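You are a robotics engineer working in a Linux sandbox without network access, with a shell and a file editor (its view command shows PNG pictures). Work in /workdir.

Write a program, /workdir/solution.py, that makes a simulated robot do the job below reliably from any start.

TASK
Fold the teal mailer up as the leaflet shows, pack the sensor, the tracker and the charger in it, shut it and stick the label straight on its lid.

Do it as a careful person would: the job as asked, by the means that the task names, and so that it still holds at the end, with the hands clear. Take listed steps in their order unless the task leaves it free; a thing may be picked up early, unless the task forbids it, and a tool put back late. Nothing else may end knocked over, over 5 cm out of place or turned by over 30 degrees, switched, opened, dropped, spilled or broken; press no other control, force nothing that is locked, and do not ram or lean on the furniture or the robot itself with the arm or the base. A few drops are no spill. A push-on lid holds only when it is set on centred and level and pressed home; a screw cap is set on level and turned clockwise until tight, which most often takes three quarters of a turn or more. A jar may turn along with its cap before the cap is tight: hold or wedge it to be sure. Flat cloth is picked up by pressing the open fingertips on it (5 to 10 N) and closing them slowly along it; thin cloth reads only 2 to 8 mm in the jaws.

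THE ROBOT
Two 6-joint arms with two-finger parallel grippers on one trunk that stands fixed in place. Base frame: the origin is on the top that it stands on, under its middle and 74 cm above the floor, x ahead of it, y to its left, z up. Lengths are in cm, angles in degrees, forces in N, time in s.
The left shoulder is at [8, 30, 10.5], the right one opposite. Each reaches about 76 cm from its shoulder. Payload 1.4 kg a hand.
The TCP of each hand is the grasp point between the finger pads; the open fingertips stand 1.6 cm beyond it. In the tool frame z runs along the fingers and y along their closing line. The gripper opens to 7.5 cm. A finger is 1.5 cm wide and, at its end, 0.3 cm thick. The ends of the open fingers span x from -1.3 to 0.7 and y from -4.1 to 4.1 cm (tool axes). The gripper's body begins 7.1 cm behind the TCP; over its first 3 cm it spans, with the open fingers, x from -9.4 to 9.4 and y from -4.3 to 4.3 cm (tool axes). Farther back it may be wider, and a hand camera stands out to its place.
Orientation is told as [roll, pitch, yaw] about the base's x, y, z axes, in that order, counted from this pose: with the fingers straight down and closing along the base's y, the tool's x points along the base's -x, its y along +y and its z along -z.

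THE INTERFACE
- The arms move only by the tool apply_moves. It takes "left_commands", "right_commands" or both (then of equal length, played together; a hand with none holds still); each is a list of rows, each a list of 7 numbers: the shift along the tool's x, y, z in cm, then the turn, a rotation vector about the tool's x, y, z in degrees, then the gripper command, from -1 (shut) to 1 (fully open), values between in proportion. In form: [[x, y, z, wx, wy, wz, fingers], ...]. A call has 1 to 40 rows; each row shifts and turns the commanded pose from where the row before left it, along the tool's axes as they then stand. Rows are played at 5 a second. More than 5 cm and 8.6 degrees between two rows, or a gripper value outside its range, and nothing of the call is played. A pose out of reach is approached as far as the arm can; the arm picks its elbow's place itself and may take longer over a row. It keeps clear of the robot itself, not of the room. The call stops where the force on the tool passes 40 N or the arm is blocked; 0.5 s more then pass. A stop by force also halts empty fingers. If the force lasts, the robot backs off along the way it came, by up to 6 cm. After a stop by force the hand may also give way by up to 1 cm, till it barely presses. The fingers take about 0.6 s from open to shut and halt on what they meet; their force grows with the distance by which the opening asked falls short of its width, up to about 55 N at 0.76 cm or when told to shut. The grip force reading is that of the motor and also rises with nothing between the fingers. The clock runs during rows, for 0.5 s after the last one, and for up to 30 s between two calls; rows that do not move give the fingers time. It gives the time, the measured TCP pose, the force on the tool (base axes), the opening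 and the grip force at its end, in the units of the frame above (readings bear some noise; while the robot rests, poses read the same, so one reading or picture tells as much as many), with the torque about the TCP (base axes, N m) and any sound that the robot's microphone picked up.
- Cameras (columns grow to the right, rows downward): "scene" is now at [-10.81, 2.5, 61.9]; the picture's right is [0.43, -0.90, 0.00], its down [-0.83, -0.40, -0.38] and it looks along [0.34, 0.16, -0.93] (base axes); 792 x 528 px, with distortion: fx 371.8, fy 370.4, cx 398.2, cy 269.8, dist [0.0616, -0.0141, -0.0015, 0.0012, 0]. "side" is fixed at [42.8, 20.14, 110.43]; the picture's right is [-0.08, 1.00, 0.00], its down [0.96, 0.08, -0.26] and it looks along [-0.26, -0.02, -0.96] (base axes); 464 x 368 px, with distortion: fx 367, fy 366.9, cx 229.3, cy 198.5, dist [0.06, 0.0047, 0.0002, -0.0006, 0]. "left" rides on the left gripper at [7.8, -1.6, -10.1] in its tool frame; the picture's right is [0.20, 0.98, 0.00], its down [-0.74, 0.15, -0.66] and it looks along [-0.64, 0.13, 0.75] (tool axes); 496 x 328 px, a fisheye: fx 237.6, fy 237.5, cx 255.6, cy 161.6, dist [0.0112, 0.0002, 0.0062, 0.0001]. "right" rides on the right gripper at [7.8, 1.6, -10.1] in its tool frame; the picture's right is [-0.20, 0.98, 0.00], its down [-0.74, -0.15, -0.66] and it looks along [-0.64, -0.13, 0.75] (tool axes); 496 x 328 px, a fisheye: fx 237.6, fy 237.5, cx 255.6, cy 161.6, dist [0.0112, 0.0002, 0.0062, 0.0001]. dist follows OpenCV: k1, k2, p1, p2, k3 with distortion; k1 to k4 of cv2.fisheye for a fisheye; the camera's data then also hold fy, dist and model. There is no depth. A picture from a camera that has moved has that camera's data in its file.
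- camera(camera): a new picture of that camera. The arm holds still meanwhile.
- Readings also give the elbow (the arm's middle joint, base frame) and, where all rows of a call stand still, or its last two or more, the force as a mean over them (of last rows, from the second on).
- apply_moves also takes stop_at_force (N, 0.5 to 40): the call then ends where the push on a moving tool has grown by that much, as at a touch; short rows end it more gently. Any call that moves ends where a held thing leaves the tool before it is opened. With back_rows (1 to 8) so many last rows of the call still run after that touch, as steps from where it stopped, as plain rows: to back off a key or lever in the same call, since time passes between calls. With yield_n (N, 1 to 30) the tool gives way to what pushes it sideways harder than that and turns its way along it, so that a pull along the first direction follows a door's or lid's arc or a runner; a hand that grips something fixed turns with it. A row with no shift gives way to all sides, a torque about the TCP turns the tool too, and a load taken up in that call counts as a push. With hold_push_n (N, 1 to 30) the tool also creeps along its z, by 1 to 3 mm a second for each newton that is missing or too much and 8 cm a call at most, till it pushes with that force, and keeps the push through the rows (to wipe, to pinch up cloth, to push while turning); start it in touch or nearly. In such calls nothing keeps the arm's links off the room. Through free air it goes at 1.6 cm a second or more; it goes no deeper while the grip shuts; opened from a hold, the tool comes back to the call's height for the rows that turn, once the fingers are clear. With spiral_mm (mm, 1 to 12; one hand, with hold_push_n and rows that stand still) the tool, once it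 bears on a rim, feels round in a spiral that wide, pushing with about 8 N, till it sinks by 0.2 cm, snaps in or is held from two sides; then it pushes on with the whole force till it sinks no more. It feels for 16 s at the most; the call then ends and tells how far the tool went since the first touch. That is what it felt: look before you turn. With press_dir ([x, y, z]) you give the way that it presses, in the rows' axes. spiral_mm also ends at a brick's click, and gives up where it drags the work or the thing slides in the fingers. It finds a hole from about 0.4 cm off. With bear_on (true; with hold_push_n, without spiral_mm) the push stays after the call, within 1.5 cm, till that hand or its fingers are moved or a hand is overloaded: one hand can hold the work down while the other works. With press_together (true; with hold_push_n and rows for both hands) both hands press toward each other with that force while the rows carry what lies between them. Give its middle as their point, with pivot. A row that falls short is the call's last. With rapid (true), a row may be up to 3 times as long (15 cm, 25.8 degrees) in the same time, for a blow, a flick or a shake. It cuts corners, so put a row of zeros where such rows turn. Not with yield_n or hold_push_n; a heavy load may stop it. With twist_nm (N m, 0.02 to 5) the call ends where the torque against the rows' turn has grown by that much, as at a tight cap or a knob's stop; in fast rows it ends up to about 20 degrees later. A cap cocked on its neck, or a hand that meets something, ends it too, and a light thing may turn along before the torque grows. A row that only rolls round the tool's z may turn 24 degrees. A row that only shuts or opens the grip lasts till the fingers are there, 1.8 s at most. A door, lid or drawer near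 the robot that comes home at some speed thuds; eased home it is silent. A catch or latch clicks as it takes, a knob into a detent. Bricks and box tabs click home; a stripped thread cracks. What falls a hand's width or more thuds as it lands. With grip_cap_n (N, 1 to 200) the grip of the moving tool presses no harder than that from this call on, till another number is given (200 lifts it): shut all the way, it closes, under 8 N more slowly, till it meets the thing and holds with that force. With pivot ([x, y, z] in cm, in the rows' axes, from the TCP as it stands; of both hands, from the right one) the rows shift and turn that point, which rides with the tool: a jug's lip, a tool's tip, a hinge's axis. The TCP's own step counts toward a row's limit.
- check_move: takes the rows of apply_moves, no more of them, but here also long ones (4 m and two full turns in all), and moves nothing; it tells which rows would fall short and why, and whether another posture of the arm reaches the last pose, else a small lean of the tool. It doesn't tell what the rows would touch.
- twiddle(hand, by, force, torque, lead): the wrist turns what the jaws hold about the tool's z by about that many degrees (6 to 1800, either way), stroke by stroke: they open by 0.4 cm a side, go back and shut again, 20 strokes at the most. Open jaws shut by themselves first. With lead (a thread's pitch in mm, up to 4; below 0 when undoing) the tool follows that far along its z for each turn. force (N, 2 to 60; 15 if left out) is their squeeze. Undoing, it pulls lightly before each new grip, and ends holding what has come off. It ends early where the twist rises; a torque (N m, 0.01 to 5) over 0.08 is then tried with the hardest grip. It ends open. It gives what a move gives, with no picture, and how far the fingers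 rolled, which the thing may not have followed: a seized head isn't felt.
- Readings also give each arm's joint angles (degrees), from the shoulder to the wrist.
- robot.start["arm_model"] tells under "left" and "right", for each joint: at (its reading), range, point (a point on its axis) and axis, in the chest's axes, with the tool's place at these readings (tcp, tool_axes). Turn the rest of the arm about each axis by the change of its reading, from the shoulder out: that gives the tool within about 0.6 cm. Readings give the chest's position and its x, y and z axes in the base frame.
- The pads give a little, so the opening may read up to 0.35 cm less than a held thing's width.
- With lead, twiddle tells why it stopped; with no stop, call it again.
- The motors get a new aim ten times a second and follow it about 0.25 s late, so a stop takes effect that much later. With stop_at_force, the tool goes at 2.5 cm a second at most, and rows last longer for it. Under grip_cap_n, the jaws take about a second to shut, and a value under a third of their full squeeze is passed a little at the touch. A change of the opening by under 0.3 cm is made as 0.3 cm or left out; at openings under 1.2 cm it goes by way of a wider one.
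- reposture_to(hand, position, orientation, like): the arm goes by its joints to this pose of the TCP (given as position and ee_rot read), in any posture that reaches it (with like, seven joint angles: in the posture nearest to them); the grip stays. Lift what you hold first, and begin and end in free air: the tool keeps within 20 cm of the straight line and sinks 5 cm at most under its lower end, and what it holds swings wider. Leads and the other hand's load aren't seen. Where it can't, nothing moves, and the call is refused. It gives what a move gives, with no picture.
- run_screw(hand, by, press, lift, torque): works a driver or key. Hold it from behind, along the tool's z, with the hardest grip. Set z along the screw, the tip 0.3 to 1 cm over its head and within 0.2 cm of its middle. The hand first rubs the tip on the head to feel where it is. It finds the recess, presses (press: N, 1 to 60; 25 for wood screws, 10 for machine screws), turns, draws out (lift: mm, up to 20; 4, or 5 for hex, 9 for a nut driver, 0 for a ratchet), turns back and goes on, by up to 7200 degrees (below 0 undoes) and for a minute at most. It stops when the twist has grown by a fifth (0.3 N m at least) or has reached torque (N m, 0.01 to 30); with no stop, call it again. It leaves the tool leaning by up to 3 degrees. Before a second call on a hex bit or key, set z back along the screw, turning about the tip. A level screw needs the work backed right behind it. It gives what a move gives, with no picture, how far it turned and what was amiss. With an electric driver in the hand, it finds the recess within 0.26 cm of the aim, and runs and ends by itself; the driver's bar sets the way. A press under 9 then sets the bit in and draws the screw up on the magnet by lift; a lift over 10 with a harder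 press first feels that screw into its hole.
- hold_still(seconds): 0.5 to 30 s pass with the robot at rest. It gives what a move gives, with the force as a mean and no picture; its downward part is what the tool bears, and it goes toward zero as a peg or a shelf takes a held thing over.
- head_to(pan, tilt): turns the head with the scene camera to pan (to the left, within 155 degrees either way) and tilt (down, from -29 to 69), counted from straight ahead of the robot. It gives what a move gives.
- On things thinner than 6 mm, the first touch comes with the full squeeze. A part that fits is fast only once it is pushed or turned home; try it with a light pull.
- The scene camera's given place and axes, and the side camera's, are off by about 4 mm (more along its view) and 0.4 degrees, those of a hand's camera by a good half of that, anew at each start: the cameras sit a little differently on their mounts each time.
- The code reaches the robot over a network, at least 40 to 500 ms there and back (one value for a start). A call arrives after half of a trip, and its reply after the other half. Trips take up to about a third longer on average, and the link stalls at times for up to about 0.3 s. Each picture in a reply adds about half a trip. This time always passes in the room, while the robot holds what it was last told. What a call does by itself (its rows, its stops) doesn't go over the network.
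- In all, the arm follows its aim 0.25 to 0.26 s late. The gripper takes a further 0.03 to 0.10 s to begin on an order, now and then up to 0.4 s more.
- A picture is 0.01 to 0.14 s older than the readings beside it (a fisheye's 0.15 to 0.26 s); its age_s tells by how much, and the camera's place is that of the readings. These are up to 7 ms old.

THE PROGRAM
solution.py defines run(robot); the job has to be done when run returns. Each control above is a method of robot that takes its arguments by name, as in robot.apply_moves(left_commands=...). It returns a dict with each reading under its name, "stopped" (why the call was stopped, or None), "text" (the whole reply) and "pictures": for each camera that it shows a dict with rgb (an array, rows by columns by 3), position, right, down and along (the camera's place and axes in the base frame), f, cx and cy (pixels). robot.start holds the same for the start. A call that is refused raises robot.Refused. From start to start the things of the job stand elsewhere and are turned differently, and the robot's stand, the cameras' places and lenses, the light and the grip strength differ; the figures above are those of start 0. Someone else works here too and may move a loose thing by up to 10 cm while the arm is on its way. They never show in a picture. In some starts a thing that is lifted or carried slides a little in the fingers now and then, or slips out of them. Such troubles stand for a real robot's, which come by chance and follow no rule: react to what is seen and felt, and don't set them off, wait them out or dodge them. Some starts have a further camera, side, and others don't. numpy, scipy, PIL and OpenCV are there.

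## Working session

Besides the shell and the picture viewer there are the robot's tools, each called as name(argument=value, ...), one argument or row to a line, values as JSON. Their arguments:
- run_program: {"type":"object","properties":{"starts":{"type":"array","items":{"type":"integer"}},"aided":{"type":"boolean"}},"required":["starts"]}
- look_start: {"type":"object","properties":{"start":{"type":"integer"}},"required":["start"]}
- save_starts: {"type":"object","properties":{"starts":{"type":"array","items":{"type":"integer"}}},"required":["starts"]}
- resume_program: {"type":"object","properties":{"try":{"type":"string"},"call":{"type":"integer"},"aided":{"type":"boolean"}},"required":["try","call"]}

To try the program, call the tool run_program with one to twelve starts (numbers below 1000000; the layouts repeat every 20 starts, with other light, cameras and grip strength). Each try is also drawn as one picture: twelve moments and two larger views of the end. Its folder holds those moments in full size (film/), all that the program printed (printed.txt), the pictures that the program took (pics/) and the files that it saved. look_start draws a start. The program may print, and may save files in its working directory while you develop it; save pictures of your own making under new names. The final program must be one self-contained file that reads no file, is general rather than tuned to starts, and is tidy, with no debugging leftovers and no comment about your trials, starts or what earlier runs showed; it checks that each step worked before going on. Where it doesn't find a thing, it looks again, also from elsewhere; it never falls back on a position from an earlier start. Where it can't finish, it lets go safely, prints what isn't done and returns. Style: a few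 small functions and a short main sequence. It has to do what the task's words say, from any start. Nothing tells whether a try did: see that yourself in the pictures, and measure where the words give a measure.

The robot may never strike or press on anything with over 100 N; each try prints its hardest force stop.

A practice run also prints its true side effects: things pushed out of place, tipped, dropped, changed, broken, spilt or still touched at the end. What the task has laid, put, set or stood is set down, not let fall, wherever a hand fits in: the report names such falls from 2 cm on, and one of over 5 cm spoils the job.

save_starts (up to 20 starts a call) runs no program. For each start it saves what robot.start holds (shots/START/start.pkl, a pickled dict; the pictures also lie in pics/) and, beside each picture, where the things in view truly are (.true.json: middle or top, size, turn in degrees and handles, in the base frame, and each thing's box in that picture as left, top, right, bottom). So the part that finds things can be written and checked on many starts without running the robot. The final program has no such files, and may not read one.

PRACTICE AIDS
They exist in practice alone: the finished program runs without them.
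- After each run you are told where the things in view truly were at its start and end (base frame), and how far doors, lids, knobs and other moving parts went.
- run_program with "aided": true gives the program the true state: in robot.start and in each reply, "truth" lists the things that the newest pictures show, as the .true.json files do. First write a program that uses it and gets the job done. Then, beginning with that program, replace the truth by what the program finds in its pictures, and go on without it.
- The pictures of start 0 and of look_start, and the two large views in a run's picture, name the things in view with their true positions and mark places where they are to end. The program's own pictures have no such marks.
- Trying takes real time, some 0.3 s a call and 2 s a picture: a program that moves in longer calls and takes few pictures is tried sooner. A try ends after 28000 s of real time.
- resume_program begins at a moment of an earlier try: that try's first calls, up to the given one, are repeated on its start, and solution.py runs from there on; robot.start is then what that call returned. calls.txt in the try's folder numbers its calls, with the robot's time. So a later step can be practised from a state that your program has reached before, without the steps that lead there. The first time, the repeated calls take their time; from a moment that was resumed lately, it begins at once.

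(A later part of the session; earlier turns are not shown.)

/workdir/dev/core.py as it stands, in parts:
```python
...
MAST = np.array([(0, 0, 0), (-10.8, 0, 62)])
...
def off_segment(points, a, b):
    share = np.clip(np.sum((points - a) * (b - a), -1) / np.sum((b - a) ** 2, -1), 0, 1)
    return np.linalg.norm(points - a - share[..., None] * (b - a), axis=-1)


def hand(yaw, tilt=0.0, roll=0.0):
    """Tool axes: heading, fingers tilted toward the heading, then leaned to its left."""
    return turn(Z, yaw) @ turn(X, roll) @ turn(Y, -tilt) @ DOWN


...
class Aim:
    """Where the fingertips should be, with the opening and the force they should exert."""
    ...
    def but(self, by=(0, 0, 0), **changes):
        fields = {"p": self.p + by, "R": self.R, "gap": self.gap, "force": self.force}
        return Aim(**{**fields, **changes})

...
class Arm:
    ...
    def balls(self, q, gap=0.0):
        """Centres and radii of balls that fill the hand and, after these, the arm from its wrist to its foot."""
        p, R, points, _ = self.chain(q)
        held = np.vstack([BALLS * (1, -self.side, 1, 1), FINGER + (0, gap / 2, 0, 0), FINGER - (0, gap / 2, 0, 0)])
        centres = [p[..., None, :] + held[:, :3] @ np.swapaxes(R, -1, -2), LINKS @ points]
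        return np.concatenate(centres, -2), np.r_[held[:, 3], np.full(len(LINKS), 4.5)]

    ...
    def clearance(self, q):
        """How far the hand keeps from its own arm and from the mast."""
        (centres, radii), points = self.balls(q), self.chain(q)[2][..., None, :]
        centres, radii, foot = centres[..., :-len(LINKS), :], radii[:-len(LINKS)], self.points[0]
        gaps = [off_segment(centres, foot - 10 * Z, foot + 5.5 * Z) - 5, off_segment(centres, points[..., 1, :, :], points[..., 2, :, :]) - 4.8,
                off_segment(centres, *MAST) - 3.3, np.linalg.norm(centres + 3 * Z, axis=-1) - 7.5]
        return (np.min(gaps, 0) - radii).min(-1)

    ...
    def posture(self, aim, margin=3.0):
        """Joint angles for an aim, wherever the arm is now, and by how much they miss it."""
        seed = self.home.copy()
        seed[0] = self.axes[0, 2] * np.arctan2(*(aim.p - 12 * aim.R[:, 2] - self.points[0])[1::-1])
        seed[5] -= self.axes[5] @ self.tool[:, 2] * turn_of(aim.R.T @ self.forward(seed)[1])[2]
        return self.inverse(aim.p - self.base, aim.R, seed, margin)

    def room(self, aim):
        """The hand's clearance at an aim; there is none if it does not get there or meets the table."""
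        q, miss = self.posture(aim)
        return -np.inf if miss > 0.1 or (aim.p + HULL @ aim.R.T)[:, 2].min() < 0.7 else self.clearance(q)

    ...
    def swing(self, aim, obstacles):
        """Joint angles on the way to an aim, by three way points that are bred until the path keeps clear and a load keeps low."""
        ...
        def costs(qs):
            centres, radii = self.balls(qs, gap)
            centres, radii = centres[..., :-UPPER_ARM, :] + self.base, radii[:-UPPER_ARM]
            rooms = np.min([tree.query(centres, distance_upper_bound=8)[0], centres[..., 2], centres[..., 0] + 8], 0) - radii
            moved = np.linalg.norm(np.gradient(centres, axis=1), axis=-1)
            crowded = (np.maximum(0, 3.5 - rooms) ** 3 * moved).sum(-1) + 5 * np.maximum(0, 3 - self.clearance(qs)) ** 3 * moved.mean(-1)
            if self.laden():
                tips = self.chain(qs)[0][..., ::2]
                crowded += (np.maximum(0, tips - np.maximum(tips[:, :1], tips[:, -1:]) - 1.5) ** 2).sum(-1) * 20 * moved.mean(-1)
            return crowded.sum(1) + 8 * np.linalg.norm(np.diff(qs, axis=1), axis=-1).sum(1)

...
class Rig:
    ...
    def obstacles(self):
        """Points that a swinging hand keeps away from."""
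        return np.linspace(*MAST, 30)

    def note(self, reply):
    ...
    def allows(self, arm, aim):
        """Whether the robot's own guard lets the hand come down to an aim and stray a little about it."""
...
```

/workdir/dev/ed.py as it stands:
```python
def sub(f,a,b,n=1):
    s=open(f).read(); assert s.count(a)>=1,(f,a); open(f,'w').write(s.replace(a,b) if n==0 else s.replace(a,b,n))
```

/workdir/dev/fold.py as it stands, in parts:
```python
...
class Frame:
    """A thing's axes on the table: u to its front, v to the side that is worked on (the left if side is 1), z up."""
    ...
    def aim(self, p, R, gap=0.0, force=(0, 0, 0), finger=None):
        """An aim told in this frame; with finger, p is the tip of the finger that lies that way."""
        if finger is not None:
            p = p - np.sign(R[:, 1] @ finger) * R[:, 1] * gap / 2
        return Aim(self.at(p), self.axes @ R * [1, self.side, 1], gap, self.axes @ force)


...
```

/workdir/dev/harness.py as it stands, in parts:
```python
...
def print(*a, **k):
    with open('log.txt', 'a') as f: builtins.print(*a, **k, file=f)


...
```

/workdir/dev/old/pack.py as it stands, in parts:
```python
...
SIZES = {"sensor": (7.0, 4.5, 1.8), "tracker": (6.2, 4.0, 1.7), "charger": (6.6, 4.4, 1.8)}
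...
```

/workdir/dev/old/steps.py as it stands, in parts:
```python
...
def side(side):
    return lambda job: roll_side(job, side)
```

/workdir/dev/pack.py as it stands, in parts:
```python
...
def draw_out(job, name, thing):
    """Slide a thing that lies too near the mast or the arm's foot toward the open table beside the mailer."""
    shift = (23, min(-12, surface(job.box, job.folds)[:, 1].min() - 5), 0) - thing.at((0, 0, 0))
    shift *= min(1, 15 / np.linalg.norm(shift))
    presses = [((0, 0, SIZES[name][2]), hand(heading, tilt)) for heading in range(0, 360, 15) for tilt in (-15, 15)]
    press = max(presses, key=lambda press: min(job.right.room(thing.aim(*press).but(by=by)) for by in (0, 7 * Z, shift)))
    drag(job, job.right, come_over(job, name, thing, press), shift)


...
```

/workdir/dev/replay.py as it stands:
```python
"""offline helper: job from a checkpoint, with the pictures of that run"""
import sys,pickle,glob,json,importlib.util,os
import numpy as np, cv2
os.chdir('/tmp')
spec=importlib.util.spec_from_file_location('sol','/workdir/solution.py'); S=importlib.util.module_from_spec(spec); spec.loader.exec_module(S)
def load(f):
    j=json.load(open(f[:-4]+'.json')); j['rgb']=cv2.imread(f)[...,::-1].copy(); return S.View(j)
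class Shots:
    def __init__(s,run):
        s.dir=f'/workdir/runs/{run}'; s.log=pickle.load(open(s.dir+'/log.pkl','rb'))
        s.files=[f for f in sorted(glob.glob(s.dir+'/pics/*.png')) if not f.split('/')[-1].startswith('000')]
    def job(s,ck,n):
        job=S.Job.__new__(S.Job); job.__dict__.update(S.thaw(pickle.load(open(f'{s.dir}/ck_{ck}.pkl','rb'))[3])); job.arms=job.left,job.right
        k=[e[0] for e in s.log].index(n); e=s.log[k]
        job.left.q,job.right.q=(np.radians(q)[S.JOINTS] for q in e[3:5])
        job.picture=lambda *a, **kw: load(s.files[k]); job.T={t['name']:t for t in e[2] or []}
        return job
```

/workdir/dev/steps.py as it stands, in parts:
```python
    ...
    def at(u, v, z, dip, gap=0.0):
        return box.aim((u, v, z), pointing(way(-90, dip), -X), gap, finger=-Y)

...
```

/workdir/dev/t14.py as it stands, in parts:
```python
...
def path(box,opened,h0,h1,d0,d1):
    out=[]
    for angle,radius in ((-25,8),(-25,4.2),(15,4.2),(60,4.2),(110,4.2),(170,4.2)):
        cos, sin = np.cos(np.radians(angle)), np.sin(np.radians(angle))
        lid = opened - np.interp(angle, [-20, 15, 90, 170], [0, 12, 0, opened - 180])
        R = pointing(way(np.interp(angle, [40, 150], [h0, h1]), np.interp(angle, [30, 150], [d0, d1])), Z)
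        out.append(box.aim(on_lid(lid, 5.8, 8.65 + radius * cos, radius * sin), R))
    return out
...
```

```bash
cd /workdir/dev; cat harness.py | head -150; cat build.sh; cat main.py
```

```text
import os, pickle, time, builtins, traceback
np.set_printoptions(precision=2, suppress=True, linewidth=220)
TRUE = {}
def print(*a, **k):
    with open('log.txt', 'a') as f: builtins.print(*a, **k, file=f)


USUAL = ('text', 'clock', 'chest position', 'chest axes', 'head pan, tilt', 'pictures', 'truth')


class Counting:
    """Dev only: counts the calls, and keeps the truth and readings beside each picture."""
    def __init__(s, robot, n=0): s.robot, s.n, s.start, s.Refused, s.log, s.last, s.shot = robot, n, robot.start, robot.Refused, [], robot.start, {}
    def __getattr__(s, name):
        def call(**k):
            s.n += 1
            if name == 'apply_moves' and BREAK and s.n >= BREAK[0] and len(next(iter(k.values()))) > 12:
                BREAK.pop(0); s.robot.apply_moves(**{a: b[:len(b) // 2] for a, b in k.items()}); raise s.Refused('fake')
            r = getattr(s.robot, name)(**k)
            if 'truth' in r: TRUE.update({t['name']: t for t in r['truth']})
            if name == 'camera':
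                if 'click' in r['text']: print('     ! camera heard', s.n, r['text'][:200])
                s.shot = {t['name']: t for t in r.get('truth', [])}
                s.log.append((s.n, k['camera'], r.get('truth'), s.last.get('left_joint angles'), s.last.get('right_joint angles')))
            elif name != 'check_move':
                s.last = r
                odd = [f'{k[:26]}: {str(v)[:90]}' for k, v in r.items() if k not in USUAL and not k.startswith(('left_', 'right_')) and 'allow' not in k and not k.startswith(('stopped in', 'stops so far')) and v]
                if odd: print('     !', s.n, r['clock'], *odd)
            return r
        return call


def show(job, *arms, tag=''):
    for a in arms:
        p, R = a.pose()
        print('   ', job.robot.n, job.robot.last['clock'], tag, a.name[0], 'aim', a.aim.p.round(1), 'err', (p - a.aim.p).round(1), np.degrees(turn_of(R @ a.aim.R.T)).round(), 'F', a.force.round(), 'w', a.gap)


def local(job, box, *arms):
    for a in arms:
        at = lambda p: box.local(p).round(1)
        p, R = a.pose()
        print('   ', job.robot.n, job.robot.last['clock'], a.name[0], 'aim', at(a.aim.p), 'is', at(p), 'rot', round(np.degrees(np.linalg.norm(turn_of(R @ a.aim.R.T)))), 'F', (box.axes.T @ a.force).round(), 'w', a.gap)


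NAMES = {'outer': 'outer wall', 'top': 'wall top', 'inner': 'inner wall', 'wing': 'lid wing', 'front': 'front wall', 'back': 'back wall', 'tuck': 'tuck flap'}
def true_name(k): return 'teal mailer ' + (NAMES.get(k, k) if isinstance(k, str) else ('right ' if k[1] > 0 else 'left ') + NAMES.get(k[0], k[0]))
def true_folds(T): return {k: T[true_name(k)]['now'] for k in PANELS if true_name(k) in T}
def short(k): return k[:5] if isinstance(k, str) else k[0].replace('front ear', 'fe').replace('back ear', 'be') + '+-'[k[1] < 0]
def true_box(): t = TRUE['teal mailer']; return np.array([*t['centre'][:2], wrapped(t['yaw'] - 90)])


def truth(job, tag=''):
    if not TRUE: return
    job.robot.camera(camera='side' if job.has_side else 'scene')
    t = job.robot.shot.get('teal mailer')
    print('    T', job.robot.n, tag, t and f"box {true_box().round(1)} z {t['centre'][2]} tilt {t['tilt']}",
          *[f'{short(k)} {v:.0f}' for k, v in true_folds(job.robot.shot).items() if abs(v) > 1.5 and (k not in job.captive or abs(v - 90) > 6)])


def compare(job, found, plan, loose):
    out = ['  L' if loose else '  l', job.robot.n, job.robot.last['clock'], getattr(plan, 'dbg', [None])[0]]
    if found:
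        x = np.array([found[0].x, found[0].y, found[0].yaw]); out.append(x.round(1))
    if 'teal mailer' in TRUE:
        T, now, t = true_folds(TRUE), true_folds(job.robot.shot), true_box()
        out += ['err', np.r_[x[:2] - t[:2], wrapped(x[2] - t[2])].round(1)] if found else ['NOT FOUND', t]
        if TRUE['teal mailer']['tilt'] > 2: out.append(f"tilt {TRUE['teal mailer']['tilt']}")
        if found and loose:
            out += [f"{short(k)} {found[1][k]:.0f}/{T.get(k, np.nan):.0f}{'' if k in now else '?'}" for k in loose]
            out += [f"({short(k)} {job.folds.get(k, 0):.0f}/{v:.0f})" for k, v in now.items() if k not in loose and abs(v - job.folds.get(k, 0)) > 6]
    elif found: out += [f"{short(k)} {found[1][k]:.0f}" for k in loose]
    print(*out)
    if hasattr(plan, 'dbg'):
        cv2.imwrite(f'fit_{job.robot.n:04}.jpg', np.hstack([plan.rgb[..., ::-1], np.dstack([plan.heed * 60, plan.dbg[1] * 255, plan.dbg[2] * 255])]).clip(0, 255).astype(np.uint8))


def compare_thing(job, name, thing, arm):
    out = ['  F', job.robot.n, name, arm.name if arm else 'scene', thing and np.array([thing.x, thing.y, thing.yaw]).round(1)]
    if name in TRUE:
        t = TRUE[name]; yaw = t['yaw'] - 90 * (name == 'label')
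        out += ['err', np.r_[thing.x - t['centre'][0], thing.y - t['centre'][1], wrapped(thing.yaw - yaw, 180)].round(1)] if thing else ['true', t['centre'], yaw]
        out += [f"z {t['centre'][2]} tilt {t.get('tilt')}", '' if name in job.robot.shot else 'STALE']
    print(*out)


def compare_held(job, plan, shown):
    out = ['  H', job.robot.n, plan.dbg[0].round(1), round(float(plan.dbg[1]), 1)]
    if 'label' in TRUE:
        t = TRUE['label']; out += ['true', (shown.axes.T @ (np.array(t['centre']) - job.left.pose()[0])).round(1), round(wrapped(t['yaw'] - 90 - shown.yaw, 180)), t.get('tilt')]
    print(*out)
    cv2.imwrite(f'fit_{job.robot.n:04}.jpg', np.hstack([plan.rgb[..., ::-1], np.dstack([plan.heed * 60, plan.dbg[2] * 255, plan.dbg[3] * 255])]).clip(0, 255).astype(np.uint8))


Job.compare, Job.compare_thing, Job.compare_held = compare, compare_thing, compare_held
Job.depth = Job.k = Job.skip = Job.step = 0


def mark(start):
    return (start['clock'], tuple(start['left_joint angles']), tuple(start['right_joint angles']))


class Enough(Exception): pass


TRACE, REAL = [], [time.time()]
plain_note = Rig.note
def note(job, reply):
    import sys
    f, who = sys._getframe(1), []
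    while f and len(who) < 6: who.append(f.f_code.co_name); f = f.f_back
    before = {a.name: dict(aim=freeze(a.aim), goal=a.goal, way=a.way, trim=a.trim, cmd=getattr(a, 'cmd', None), zero=a.zero) for a in job.arms}
    cut = plain_note(job, reply)
    for a in job.arms: before[a.name].update(q=a.q, bent=a.bent(), pose=a.pose(), force=a.force, gap=a.gap)
    TRACE.append((job.robot.n, reply['clock'], who, cut, job.box and (job.box.x, job.box.y, job.box.yaw), before))
    if time.time() - REAL[0] > 60: print('  SLOW', job.robot.n, who[2], round(time.time() - REAL[0]))
    REAL[0] = time.time()
    if SPY and SPY[0] <= job.robot.n <= SPY[1]: truth(job, ' '.join(who[1:4]))
    return cut
Rig.note = note


def checkpoint(job, step, k, tag):
    job.wait(0.5)
    name = f'ck_{step}_{k}'
    pickle.dump((step, k, job.robot.n, freeze({'TRUE': TRUE, **{a: b for a, b in job.__dict__.items() if a not in ('robot', 'arms')}})), open(name + '.pkl', 'wb'))
    open(name + '.mark', 'w').write(repr(mark(job.robot.last)))
    print(f'== {step}.{k} {tag} call {job.robot.n} t {job.robot.last["clock"]} cpu {time.process_time():.0f}')
    pickle.dump(job.robot.log, open('log.pkl', 'wb')); pickle.dump(TRACE, open('trace.pkl', 'wb'))
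    if (step, k) >= LAST: raise Enough


plain_insist = Job.insist
def insist(job, act, done, failure, tries=3):
    top = job.depth == 0 and 'put in place' not in failure
    if top:
        job.k += 1
        if job.k <= job.skip: return
    job.depth += 1
    count = [0]
    def counted():
        count[0] += 1
        if count[0] > 1: print('  AGAIN', count[0], failure)
        act()
    try: plain_insist(job, counted, done, failure, tries)
    finally: job.depth -= 1
    if top: checkpoint(job, job.step, job.k, failure[:30])
Job.insist = insist

#!/bin/bash
# build.sh [final | extra python line]
cd /workdir/dev
python3 - "$@" <<'PY'
import re, sys
mods = 'core see fold find job steps lid pack label main'.split()
parts = [re.sub(r'^from (%s) import \*\n' % '|'.join(mods), '', open(m + '.py').read(), flags=re.M) for m in mods]
arg = sys.argv[1] if len(sys.argv) > 1 else ''
if arg == 'final':
    parts = [''.join(l for l in p.splitlines(True) if not l.rstrip().endswith('# DEV')) for p in parts]
    text = '\n\n\n'.join(p.strip('\n') for p in parts) + '\n'
else:
    text = '\n\n\n'.join(p.strip('\n') for p in parts) + '\n' + open('harness.py').read() + arg + '\n'
open('../solution.py', 'w').write(text)
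PY
cd ..; python3 -B -c "import solution"; wc -l solution.py
from label import *

STEPS = [(survey, "finding the mailer"), (clear_table, "making room"), (raise_walls, "raising the front and back walls"),
         (fold_ears, "turning the ears in"), (roll_sides, "locking the side walls"), (fold_flaps, "creasing the lid's flaps"),
         (pack, "packing the sensor, the tracker and the charger"), (shut, "shutting the lid"), (stick_label, "sticking the label on")]


def run(robot):
    job = Job(robot)
    for done, (step, _) in enumerate(STEPS):
        try:
            step(job)
        except (Stuck, robot.Refused) as why:
            print(f"Stopped: {why}. Not done: {'; '.join(what for _, what in STEPS[done:])}.")
            with suppress(Stuck, robot.Refused):
                job.let_go()
                job.aside()
            return
    print("The mailer is folded, packed, shut and labelled.")
```

```bash
cd /workdir/dev; cat > /tmp/b.py <<'E'
import sys; sys.path.insert(0,'/workdir/dev')
from replay import *
np.set_printoptions(precision=1,suppress=True,linewidth=200)
sh=Shots('053_start64'); job=sh.job('1_2',65); arm=job.right
print(np.degrees(arm.limits).T)
for pos in [(-4.7,-11.1),(-5.8,-18.5),(0,-9),(-6,-6),(-5,-24)]:
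    res=[]
    for h in range(0,360,15):
        for t in (-45,-30,-15,0,15,30,45):
            for r in (-30,0,30):
                if abs(t)==45 and r: continue
                a=S.Aim((*pos,1.8),S.hand(h,t,r))
                rm=arm.room(a)
                if rm>0: rm=min(rm,arm.room(a.but(by=5*S.Z)))
                res.append((rm,h,t,r,a))
    res.sort(key=lambda x:-x[0])
    print(pos,'old best',[(round(x[0],1),)+x[1:4] for x in res if abs(x[2])==15 and x[3]==0][:2])
    for x in res[:8]: print('  ',round(x[0],1),x[1:4],x[4].R[:,2].round(2),np.degrees(arm.posture(x[4])[0]))
E
time python3 /tmp/b.py
```

```text
[[-148.  -88.    2.  -88.    2. -118.]
 [ 173.  118.  175.   88.  178.  118.]]
(-4.7, -11.1) old best [(np.float64(5.7), 210, -15, 0), (np.float64(4.8), 195, -15, 0)]
   6.1 (75, 45, 0) [ 0.2  0.7 -0.7] [147.8 -23.6 149.6  37.5 132.5  66.4]
   6.0 (240, -30, 0) [ 0.2  0.4 -0.9] [157.6  -6.8 143.   48.2 119.7 -81.2]
   6.0 (225, -30, 0) [ 0.3  0.3 -0.9] [155.4   2.6 134.4  54.5 117.9 -66.7]
   6.0 (210, -15, -30) [-0.   0.6 -0.8] [155.4 -21.8 152.6  33.  119.4 -54.9]
   6.0 (210, -30, 0) [ 0.4  0.2 -0.9] [152.   10.3 126.   60.7 115.1 -54.2]
   5.9 (195, -30, 0) [ 0.5  0.1 -0.9] [147.7  16.8 118.2  66.4 111.6 -43.2]
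   5.9 (60, 45, 0) [ 0.3  0.6 -0.7] [149.1 -11.9 141.3  49.8 135.   88.7]
   5.7 (225, -30, -30) [ 0.1  0.7 -0.8] [163.7 -16.1 155.2  30.3 130.3 -57. ]
(-5.8, -18.5) old best [(np.float64(5.3), 210, -15, 0), (np.float64(5.0), 195, -15, 0)]
   7.6 (120, -15, -30) [ 0.6  0.  -0.8] [149.   18.1 115.8  74.9 107.3  37.5]
   7.3 (105, 0, -30) [ 0.5  0.1 -0.9] [150.4  10.  121.4  70.9 110.5  49.6]
   7.1 (75, 15, -30) [ 0.5  0.1 -0.8] [149.5   9.3 121.6  74.4 112.2  75.5]
   7.0 (195, 0, 30) [ 0.1 -0.5 -0.9] [135.7  12.9 118.5  75.1  75.2 -62.8]
   7.0 (240, -15, 30) [ 0.6 -0.  -0.8] [162.6  13.5 122.5  76.2  98.5 -79. ]
   7.0 (90, 15, -30) [ 0.5  0.3 -0.8] [154.6   6.  124.9  70.3 116.2  65.6]
   6.8 (120, 0, -30) [ 0.4  0.2 -0.9] [155.8   6.7 124.8  67.1 113.9  39.8]
   6.8 (105, 15, -30) [ 0.4  0.4 -0.8] [159.5   1.6 129.1  65.5 119.4  54.7]
(0, -9) old best [(np.float64(2.9), 240, -15, 0), (np.float64(2.9), 225, -15, 0)]
   3.1 (75, 45, 0) [ 0.2  0.7 -0.7] [130.8 -34.6 156.2  29.1 125.8  46.2]
   3.1 (45, 30, 30) [ 0.1  0.7 -0.8] [113.4 -49.4 162.7  28.7 107.8  70.5]
   3.1 (225, -30, -30) [ 0.1  0.7 -0.8] [149.  -31.3 164.   25.6 126.1 -75. ]
   3.1 (210, -30, -30) [ 0.2  0.6 -0.8] [150.4 -14.9 154.3  31.5 130.6 -54.7]
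   3.1 (30, 30, 30) [ 0.2  0.6 -0.8] [125.5 -41.1 158.9  35.1 122.6  95.7]
   3.1 (60, 30, 30) [-0.1  0.7 -0.8] [ 99.8 -49.7 163.4  24.9  89.3  48.3]
   3.0 (195, -15, -30) [ 0.1  0.5 -0.8] [142.2 -20.9 152.   33.7 119.9 -52.8]
   3.0 (15, 15, 30) [ 0.1  0.5 -0.8] [114.4 -41.5 157.5  36.6 109.5  98.6]
(-6, -6) old best [(np.float64(1.7), 195, -15, 0), (np.float64(1.7), 180, -15, 0)]
   3.1 (180, -30, -30) [ 0.5  0.4 -0.8] [146.9  21.2 116.1  56.4 129.5 -19.9]
   3.1 (255, -30, 30) [ 0.6  0.4 -0.8] [ 150.4   15.1  125.5   60.7  126.4 -105.8]
   3.1 (195, -30, -30) [ 0.4  0.6 -0.8] [149.8  11.9 128.2  43.3 131.3 -35.7]
   3.1 (165, -30, -30) [ 0.6  0.3 -0.8] [143.1  29.2 104.7  68.  126.   -6.4]
   3.1 (240, -30, 30) [ 0.6  0.2 -0.8] [147.8  23.8 114.2  70.9 121.1 -92.3]
   3.1 (165, -15, -30) [ 0.4  0.4 -0.8] [142.8  13.6 119.4  50.9 123.  -17. ]
   3.1 (210, -30, -30) [ 0.2  0.6 -0.8] [151.3   1.4 140.5  29.7 130.7 -53.6]
   3.1 (150, -30, -30) [ 0.7  0.1 -0.8] [138.8  36.2  94.3  78.  121.5   5.1]
(-5, -24) old best [(np.float64(3.5), 105, -15, 0), (np.float64(3.3), 120, -15, 0)]
   6.2 (135, -15, -30) [ 0.5  0.2 -0.8] [165.9  11.3 124.8  73.2 106.3  39.3]
   5.7 (120, -15, -30) [ 0.6  0.  -0.8] [158.8  12.7 123.4  75.  102.4  46.3]
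   5.6 (195, -15, 30) [ 0.4 -0.4 -0.8] [153.5  12.9 123.2  75.5  79.1 -48.7]
   5.3 (105, -15, -30) [ 0.5 -0.1 -0.8] [151.6  13.1 123.1  76.1  98.2  53.1]
   4.8 (120, 0, -30) [ 0.4  0.2 -0.9] [167.8   2.9 129.6  70.7 109.6  51.9]
   4.8 (195, 0, 30) [ 0.1 -0.5 -0.9] [144.2   3.7 128.9  71.5  71.6 -54.8]
   4.7 (105, 0, -30) [ 0.5  0.1 -0.9] [161.4   4.9 127.8  73.  106.1  60.1]
   4.7 (210, 0, 30) [ 0.2 -0.4 -0.9] [150.6   5.4 127.4  73.7  75.2 -62.9]
real	0m6.251s
user	0m5.935s
sys	0m0.171s
```

```bash
cd /workdir/dev; cat > /tmp/b.py <<'E'
import sys; sys.path.insert(0,'/workdir/dev')
from replay import *
np.set_printoptions(precision=1,suppress=True,linewidth=200)
sh=Shots('053_start64'); job=sh.job('1_2',65); arm=job.right
T=pickle.load(open('/workdir/runs/053_start64/trace.pkl','rb'))
for n,t,who,cut,box,A in T:
    if 66<=n<=72 or 84<=n<=88:
        d=A['right']; c,r=arm.balls(d['bent']); g=S.off_segment(c,*S.MAST)-r
        k=np.argsort(g)[:2]
        print(n,who[2],d['aim']['p'],d['pose'][0],np.degrees(d['q']),'clr',arm.clearance(d['bent']).round(1),k,c[k],g[k],cut[-75:])
E
python3 /tmp/b.py 2>&1 | tail -20; ls ../runs/053_start64/pics | sed -n 18,34p | tr '\n' ' '
```

```text
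68 travel [  6.1 -12.8  11.1] [  6.7 -12.7  11.3] [103.2  -7.3 111.9  81.4  91.7 -35. ] clr 0.3 [20  4] [[-0.2 -4.1 28.3]
 [-1.1 -6.1 30.7]] [1.7 3.6] w 34: the arm would meet the robot's body; short by 0.8 cm and 2.0 degrees)
70 travel [  5.2 -13.5  10.5] [  6.7 -12.6  11.3] [103.2  -7.3 111.9  81.3  91.8 -35. ] clr 0.3 [20  4] [[-0.2 -4.1 28.3]
 [-1.2 -6.1 30.7]] [1.7 3.6] ow 1: the arm would meet the robot's body; short by 2.2 cm and 7.0 degrees)
72 travel [  4.4 -14.3   9.9] [  6.6 -12.6  11.3] [103.3  -7.3 111.9  81.3  91.8 -35. ] clr 0.2 [20  4] [[-0.2 -4.1 28.3]
 [-1.2 -6.1 30.7]] [1.7 3.5] ow 1: the arm would meet the robot's body; short by 1.6 cm and 5.0 degrees)
84 travel [ -4.7 -10.8   8.8] [  6.6 -12.6  11.3] [103.3  -7.3 111.9  81.3  91.8 -35. ] clr 0.2 [20  4] [[-0.2 -4.1 28.3]
 [-1.2 -6.1 30.7]] [1.7 3.5] ow 1: the arm would meet the robot's body; short by 1.9 cm and 8.0 degrees)
87 come_over [  5.2 -12.4  10.4] [  6.6 -12.6  11.3] [103.3  -7.3 111.9  81.3  91.8 -35. ] clr 0.2 [20  4] [[-0.2 -4.1 28.3]
 [-1.2 -6.1 30.7]] [1.7 3.5] ow 1: the arm would meet the robot's body; short by 2.0 cm and 8.0 degrees)
009_right.png 011_left.json 011_left.png 012_right.json 012_right.png 015_left.json 015_left.png 016_right.json 016_right.png 019_scene.json 019_scene.png 020_scene.json 020_scene.png 022_scene.json 022_scene.png 026_right.json 026_right.png 
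```

```bash
cd /workdir/dev; cat > /tmp/e.py <<'E'
from ed import sub
sub('core.py','''        return np.linspace(*MAST, 30)
''','''        return np.vstack([np.linspace(*MAST, 30) + 3.3 * way for way in (X, Y, -X, -Y)])
''')
sub('pack.py','''    presses = [((0, 0, SIZES[name][2]), hand(heading, tilt)) for heading in range(0, 360, 15) for tilt in (-15, 15)]
    press = max(presses, key=lambda press: min(job.right.room(thing.aim(*press).but(by=by)) for by in (0, 7 * Z, shift)))
''','''    presses = [((0, 0, SIZES[name][2]), hand(heading, tilt)) for heading in range(0, 360, 15) for tilt in (-15, 15, -30, 30)]
    presses.sort(key=lambda press: -min(job.right.room(thing.aim(*press).but(by=by)) for by in (0, 7 * Z, shift)) - 10 * -press[1][2, 2])
    press = next((press for press in presses[:12] if job.allows(job.right, thing.aim(*press))), presses[0])
''')
E
PYTHONPATH=. python3 /tmp/e.py; ./build.sh; cat > /tmp/b.py <<'E'
import sys,time; sys.path.insert(0,'/workdir/dev')
from replay import *
np.set_printoptions(precision=1,suppress=True,linewidth=200)
sh=Shots('053_start64'); job=sh.job('1_2',65); arm=job.right
home=S.Aim((33,-34,13),S.hand(0,10),7.5)
def chk(qs):
    c,r=arm.balls(qs,7.5); d=S.off_segment(c,*S.MAST)
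    return f"mast link {d[:,-17:].min():.1f} hand {(d-r)[:,:-17].min():.1f} clr {arm.clearance(qs).min():.1f} z {(c[...,2]-r)[:,:-8].min():.1f} x {(c[...,0]-r)[:,:-8].min():.1f}"
for pos in [(-4.7,-11.1),(-5.8,-18.5),(0,-9),(-6,-6),(-5,-24),(3,-22),(6,-9),(-2,-14)]:
    thing=S.Frame(*pos,103)
    shift=(23,-12,0)-thing.at((0,0,0)); shift*=min(1,15/np.linalg.norm(shift))
    presses=[((0,0,1.8),S.hand(h,t)) for h in range(0,360,15) for t in (-15,15,-30,30)]
    sc=lambda press: min(arm.room(thing.aim(*press).but(by=by)) for by in (0,7*S.Z,shift))
    presses.sort(key=lambda p:-sc(p)+10*p[1][2,2])
    p=presses[0]; a=thing.aim(*p).but(by=7*S.Z,gap=7.5)
    arm.goal=arm.posture(home)[0]; arm.aim=home
    qs=arm.swing(a,job.obstacles())
    print(pos,'room %.1f'%sc(p),a.R[:,2].round(2),np.degrees(qs[-1]),chk(qs))
    line=np.array([arm.posture(thing.aim(*p).but(by=t*shift))[0] for t in np.linspace(0,1,8)])
    arm.goal=arm.posture(thing.aim(*p).but(by=shift+8*S.Z))[0]
    print('     drag',chk(line),'| back',chk(arm.swing(home,job.obstacles())))
E
time python3 /tmp/b.py
```

```text
1814 solution.py
(-4.7, -11.1) room 3.9 [ 0.2  0.1 -1. ] [140.8   1.1 111.7  76.6 101.8 -51.2] mast link 6.4 hand 4.0 clr 0.7 z 2.9 x -21.8
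     drag mast link 10.3 hand 6.0 clr 2.7 z 2.0 x -21.8 | back mast link 10.9 hand 7.0 clr 3.7 z 10.1 x -4.5
(-5.8, -18.5) room 3.5 [-0.2 -0.2 -1. ] [110.4 -17.7 127.5  76.1  76.2  66.7] mast link 8.8 hand 6.5 clr 2.2 z 8.1 x -13.1
     drag mast link 9.3 hand 6.4 clr 2.3 z 2.0 x -13.1 | back mast link 22.6 hand 13.2 clr 5.5 z 10.0 x 1.0
(0, -9) room 2.6 [-0.5  0.1 -0.9] [ 72.9 -20.  135.4  64.6  60.   89.8] mast link 18.6 hand 5.4 clr 3.0 z 8.9 x -2.9
     drag mast link 17.6 hand 5.1 clr 2.6 z 1.9 x -2.9 | back mast link 30.4 hand 19.4 clr 7.3 z 9.5 x 2.5
(-6, -6) room 1.7 [ 0.2  0.1 -1. ] [134.9  10.2 101.6  76.3 102.7 -57.1] mast link 5.3 hand 3.1 clr -0.2 z 1.9 x -22.9
     drag mast link 7.5 hand 2.4 clr -0.9 z 2.0 x -22.9 | back mast link 8.3 hand 5.9 clr 2.6 z 9.9 x -7.1
(-5, -24) room 0.6 [ 0.2 -0.1 -1. ] [152.1  -6.4 119.1  82.2  88.9   4. ] mast link 8.6 hand 5.8 clr 0.5 z 5.4 x -21.4
     drag mast link 10.3 hand 7.8 clr -2.3 z 2.0 x -21.4 | back mast link 10.5 hand 8.2 clr 3.2 z 10.1 x -4.3
(3, -22) room -0.1 [-0.1 -0.2 -1. ] [ 95.1 -20.4 129.6  84.7  84.4  21.4] mast link 13.1 hand 8.6 clr 1.3 z 9.0 x -3.5
     drag mast link 12.4 hand 9.2 clr -0.9 z 2.0 x -3.5 | back mast link 26.0 hand 17.6 clr 3.7 z 10.1 x 2.5
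(6, -9) room 3.8 [-0.2 -0.1 -1. ] [ 71.5  -4.5 117.   75.5  77.3  57.6] mast link 19.3 hand 7.3 clr 4.5 z 9.0 x -1.6
     drag mast link 18.1 hand 6.5 clr 3.8 z 2.0 x -1.6 | back mast link 30.2 hand 21.7 clr 7.5 z 10.1 x 2.5
(-2, -14) room 4.4 [ 0.2  0.1 -1. ] [121.8 -18.4 122.9  80.5 104.2 109.4] mast link 8.4 hand 5.3 clr 2.0 z 7.2 x -16.1
     drag mast link 10.8 hand 7.7 clr 3.0 z 2.0 x -16.1 | back mast link 21.3 hand 13.1 clr 6.9 z 10.2 x -2.4
real	0m7.774s
user	0m7.874s
sys	0m0.060s
```

```bash
cd /workdir; ls runs/053_start64/film | head -20; python3 - <<'E'
import cv2,glob,numpy as np
f=sorted(glob.glob('runs/053_start64/film/*'))
a=cv2.imread(f[-1]); b=cv2.imread('start0/pics/000_side.png')
print(a.shape,b.shape)
h=480
cv2.imwrite('/tmp/v.png',np.hstack([cv2.resize(i,(int(i.shape[1]*h/i.shape[0]),h)) for i in (a,b)]))
E
```

```text
00_0s.png
01_25s.png
02_63s.png
03_99s.png
04_125s.png
05_159s.png
06_205s.png
07_260s.png
08_319s.png
09_355s.png
10_385s.png
11_413s.png
(400, 640, 3) (368, 464, 3)
```

View /tmp/v.png

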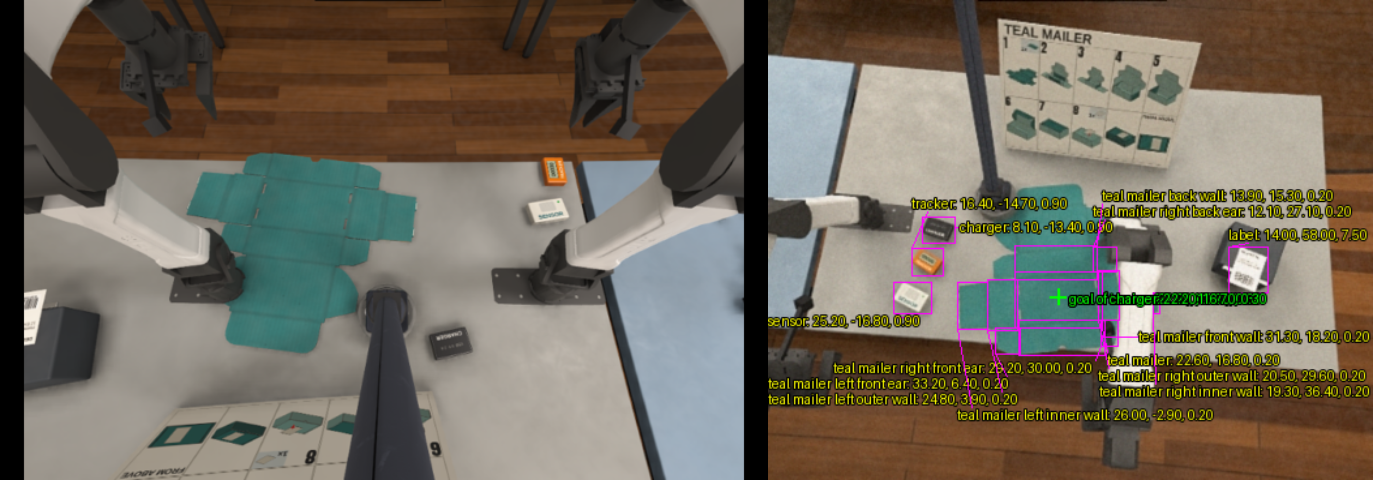

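```bash
cd /workdir; python3 - <<'E'
import json,glob
for s in range(20):
    names={}
    for f in glob.glob(f'shots/{s}/**/*.true.json',recursive=True):
        j=json.load(open(f)); j=j if isinstance(j,list) else j.get('things',j)
        for t in j:
            if not t['name'].startswith('teal'): names[t['name']]=t
    print(s,*[f"{n[:7]} {t.get('centre',t.get('top'))[:2]}" for n,t in sorted(names.items()) if n in('sensor','tracker','charger')],[n for n in names if n not in('sensor','tracker','charger','label')])
E
```

```text
0 charger [8.1, -13.4] sensor [25.2, -16.8] tracker [16.4, -14.7] []
1 charger [6.2, -15.3] sensor [26.7, -15.4] tracker [13.2, -17.1] []
2 charger [1.8, -13.3] sensor [22.1, -22.8] tracker [14.3, -18.1] []
3 charger [2.4, -13.5] sensor [24.0, -12.9] tracker [11.5, -12.6] []
4 charger [4.4, -9.0] sensor [26.7, -13.6] tracker [13.5, -13.5] []
5 charger [3.3, -13.0] sensor [22.9, -8.3] tracker [13.7, -9.1] []
6 charger [4.2, -13.1] sensor [22.5, -16.7] tracker [13.1, -9.2] []
7 charger [0.7, -12.3] sensor [26.5, -7.6] tracker [15.0, -15.1] []
8 charger [13.4, -0.5] sensor [23.3, -8.0] tracker [14.2, -15.3] []
9 charger [3.1, -14.0] sensor [27.3, -13.9] tracker [17.7, -15.9] ['label feeder']
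10 charger [3.5, -11.0] sensor [23.2, -17.6] tracker [14.3, -10.1] []
11 charger [1.3, -14.4] sensor [24.7, -21.1] tracker [13.4, -19.8] []
12 charger [3.3, -10.4] sensor [22.1, -15.2] tracker [13.0, -16.4] []
13 charger [5.4, -13.5] sensor [13.6, -3.0] tracker [19.8, -13.6] []
14 charger [7.6, -14.6] sensor [26.9, -18.1] tracker [17.2, -13.2] []
15 charger [7.4, -7.8] sensor [24.6, -13.9] tracker [15.6, -9.8] []
16 charger [7.0, -9.6] sensor [26.8, -14.4] tracker [16.7, -15.7] []
17 charger [4.0, -14.8] sensor [28.4, -13.7] tracker [12.0, -10.0] []
18 charger [3.3, -13.9] sensor [27.8, -10.9] tracker [20.3, -13.6] []
19 charger [7.7, -10.0] sensor [22.4, -6.0] tracker [24.0, -15.1] []
```

```bash
cd /workdir; python3 - <<'E'
import cv2,glob,numpy as np,json,sys
sys.path.insert(0,'dev')
ims=[]
for s in range(20):
    f=glob.glob(f'shots/{s}/**/*side.png',recursive=True)
    if f: ims.append(cv2.putText(cv2.resize(cv2.imread(f[0]),(348,276)),str(s),(5,20),0,.7,(0,255,255),2))
print(len(ims))
ims=ims[:12]+[np.zeros_like(ims[0])]*(12-len(ims[:12]))
cv2.imwrite('/tmp/v.png',np.vstack([np.hstack(ims[i:i+4]) for i in (0,4,8)]))
E
```

```text
20
```

View /tmp/v.png

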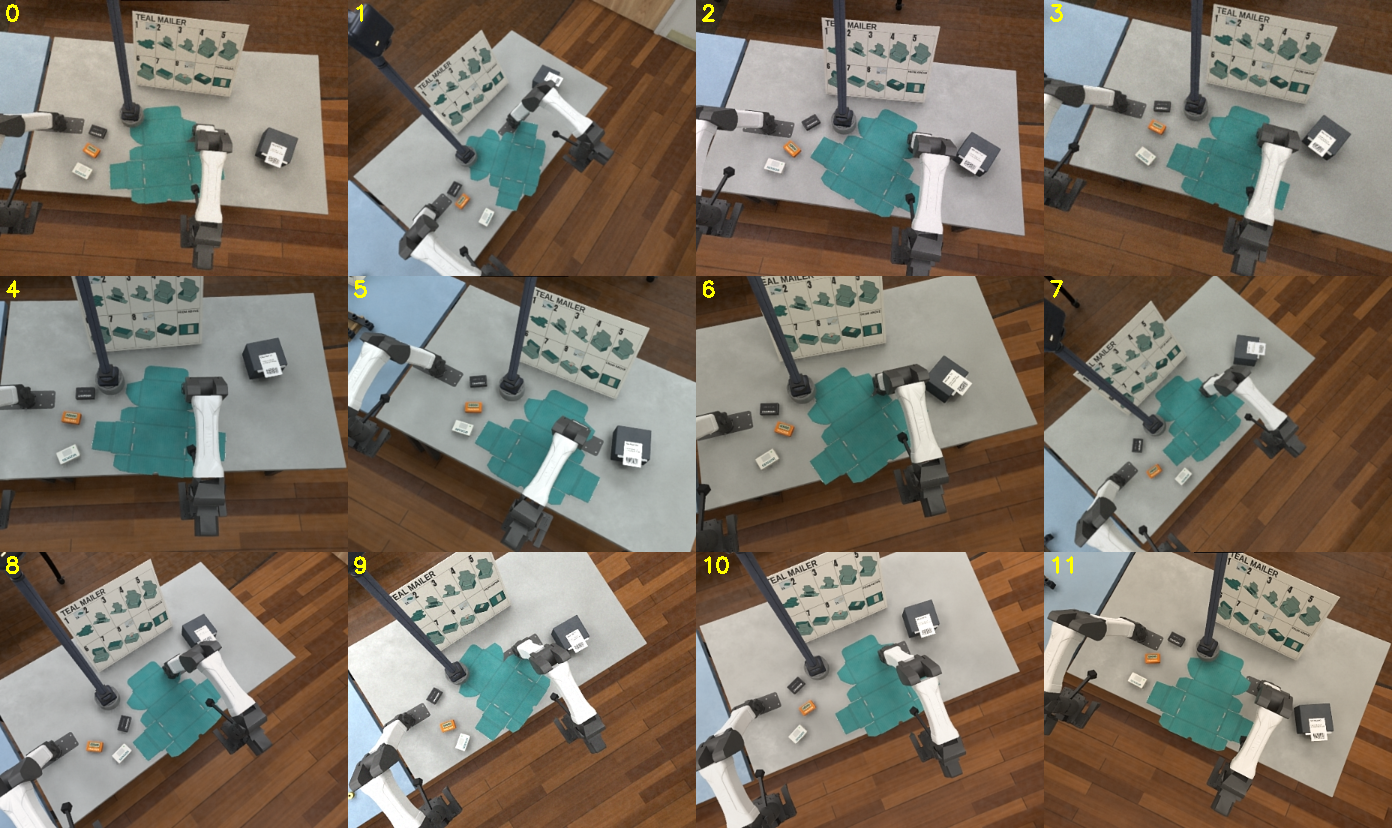

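```bash
cd /workdir/dev; cat > /tmp/e.py <<'E'
from ed import sub
sub('core.py','''def hand(yaw,''','''def off_leaflet(points):
    """Distance from the part of the table behind the mast, where the leaflet stands."""
    return np.hypot(np.maximum(0, points[..., 0] + 11), np.maximum(0, -8 - points[..., 1]))


def hand(yaw,''')
sub('core.py','''"""How far the hand keeps from its own arm and from the mast."""''','''"""How far the hand keeps from its own arm, the mast and the leaflet."""''')
sub('core.py','''np.linalg.norm(centres + 3 * Z, axis=-1) - 7.5]''','''np.linalg.norm(centres + 3 * Z, axis=-1) - 7.5, off_leaflet(centres)]''')
sub('core.py','''centres[..., 0] + 8], 0)''','''off_leaflet(centres) - 3], 0)''')
sub('pack.py',''' - 10 * -press[1][2, 2])''',''')''')
E
PYTHONPATH=. python3 /tmp/e.py; ./build.sh; sed -i 's/-sc(p)+10\*p\[1\]\[2,2\]/-sc(p)/; s/x {(c\[...,0\]-r)\[:,:-8\].min():.1f}/leaf {(S.off_leaflet(c)-r)[:,:-8].min():.1f}/' /tmp/b.py; python3 /tmp/b.py
```

```text
1819 solution.py
(-4.7, -11.1) room 2.7 [-0.5  0.1 -0.9] [ 88.  -30.3 141.3  60.5  61.1 107.2] mast link 15.5 hand 6.7 clr 2.7 z 5.1 leaf 3.6
     drag mast link 14.7 hand 6.6 clr 3.3 z 1.9 leaf 3.6 | back mast link 30.2 hand 15.8 clr 6.3 z 9.5 leaf 19.6
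(-5.8, -18.5) room 3.5 [-0.2 -0.2 -1. ] [110.4 -17.7 127.5  76.1  76.2  66.7] mast link 9.5 hand 6.8 clr 3.5 z 8.9 leaf 4.8
     drag mast link 9.3 hand 6.4 clr 2.3 z 2.0 leaf 4.8 | back mast link 22.6 hand 13.2 clr 5.5 z 10.0 leaf 16.2
(0, -9) room 2.6 [-0.5  0.1 -0.9] [ 72.9 -20.  135.4  64.6  60.   89.8] mast link 18.6 hand 5.4 clr 3.0 z 8.9 leaf 8.1
     drag mast link 17.6 hand 5.1 clr 2.6 z 1.9 leaf 8.1 | back mast link 30.4 hand 19.4 clr 7.3 z 9.5 leaf 23.6
(-6, -6) room -1.7 [-0.2  0.1 -1. ] [118.2  -5.2 112.9  59.2  82.6 -28.9] mast link 4.6 hand 1.7 clr -1.7 z 2.9 leaf -1.8
     drag mast link 3.9 hand -0.5 clr -3.8 z 2.0 leaf -1.8 | back mast link 16.6 hand 8.1 clr 4.8 z 10.2 leaf 11.2
(-5, -24) room 1.5 [-0.1 -0.5 -0.9] [114.9  -7.9 127.8  83.3  70.5  37.8] mast link 8.8 hand 5.8 clr 2.2 z 8.9 leaf 2.7
     drag mast link 7.7 hand 5.3 clr 1.3 z 1.9 leaf 2.7 | back mast link 16.8 hand 9.8 clr 2.1 z 9.2 leaf 14.8
(3, -22) room 0.5 [-0.3 -0.4 -0.9] [ 81.5  -8.7 129.2  87.4  78.5  20.6] mast link 15.0 hand 8.4 clr 1.2 z 6.1 leaf 11.9
     drag mast link 14.1 hand 9.6 clr 0.5 z 1.9 leaf 12.4 | back mast link 27.4 hand 18.6 clr 3.9 z 9.8 leaf 22.3
(6, -9) room 4.0 [-0.4  0.3 -0.9] [ 54.6 -21.1 136.1  66.9  60.1  86.1] mast link 25.3 hand 10.0 clr 4.0 z 8.9 leaf 14.2
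     drag mast link 24.3 hand 9.1 clr 4.0 z 1.9 leaf 14.2 | back mast link 30.8 hand 25.1 clr 7.5 z 9.6 leaf 24.0
(-2, -14) room 4.2 [-0.2 -0.1 -1. ] [ 91.4 -20.2 129.   74.2  75.3  78. ] mast link 12.9 hand 7.8 clr 4.5 z 9.0 leaf 4.7
     drag mast link 12.0 hand 7.5 clr 3.7 z 2.0 leaf 4.7 | back mast link 28.7 hand 16.4 clr 7.0 z 10.0 leaf 18.4
```

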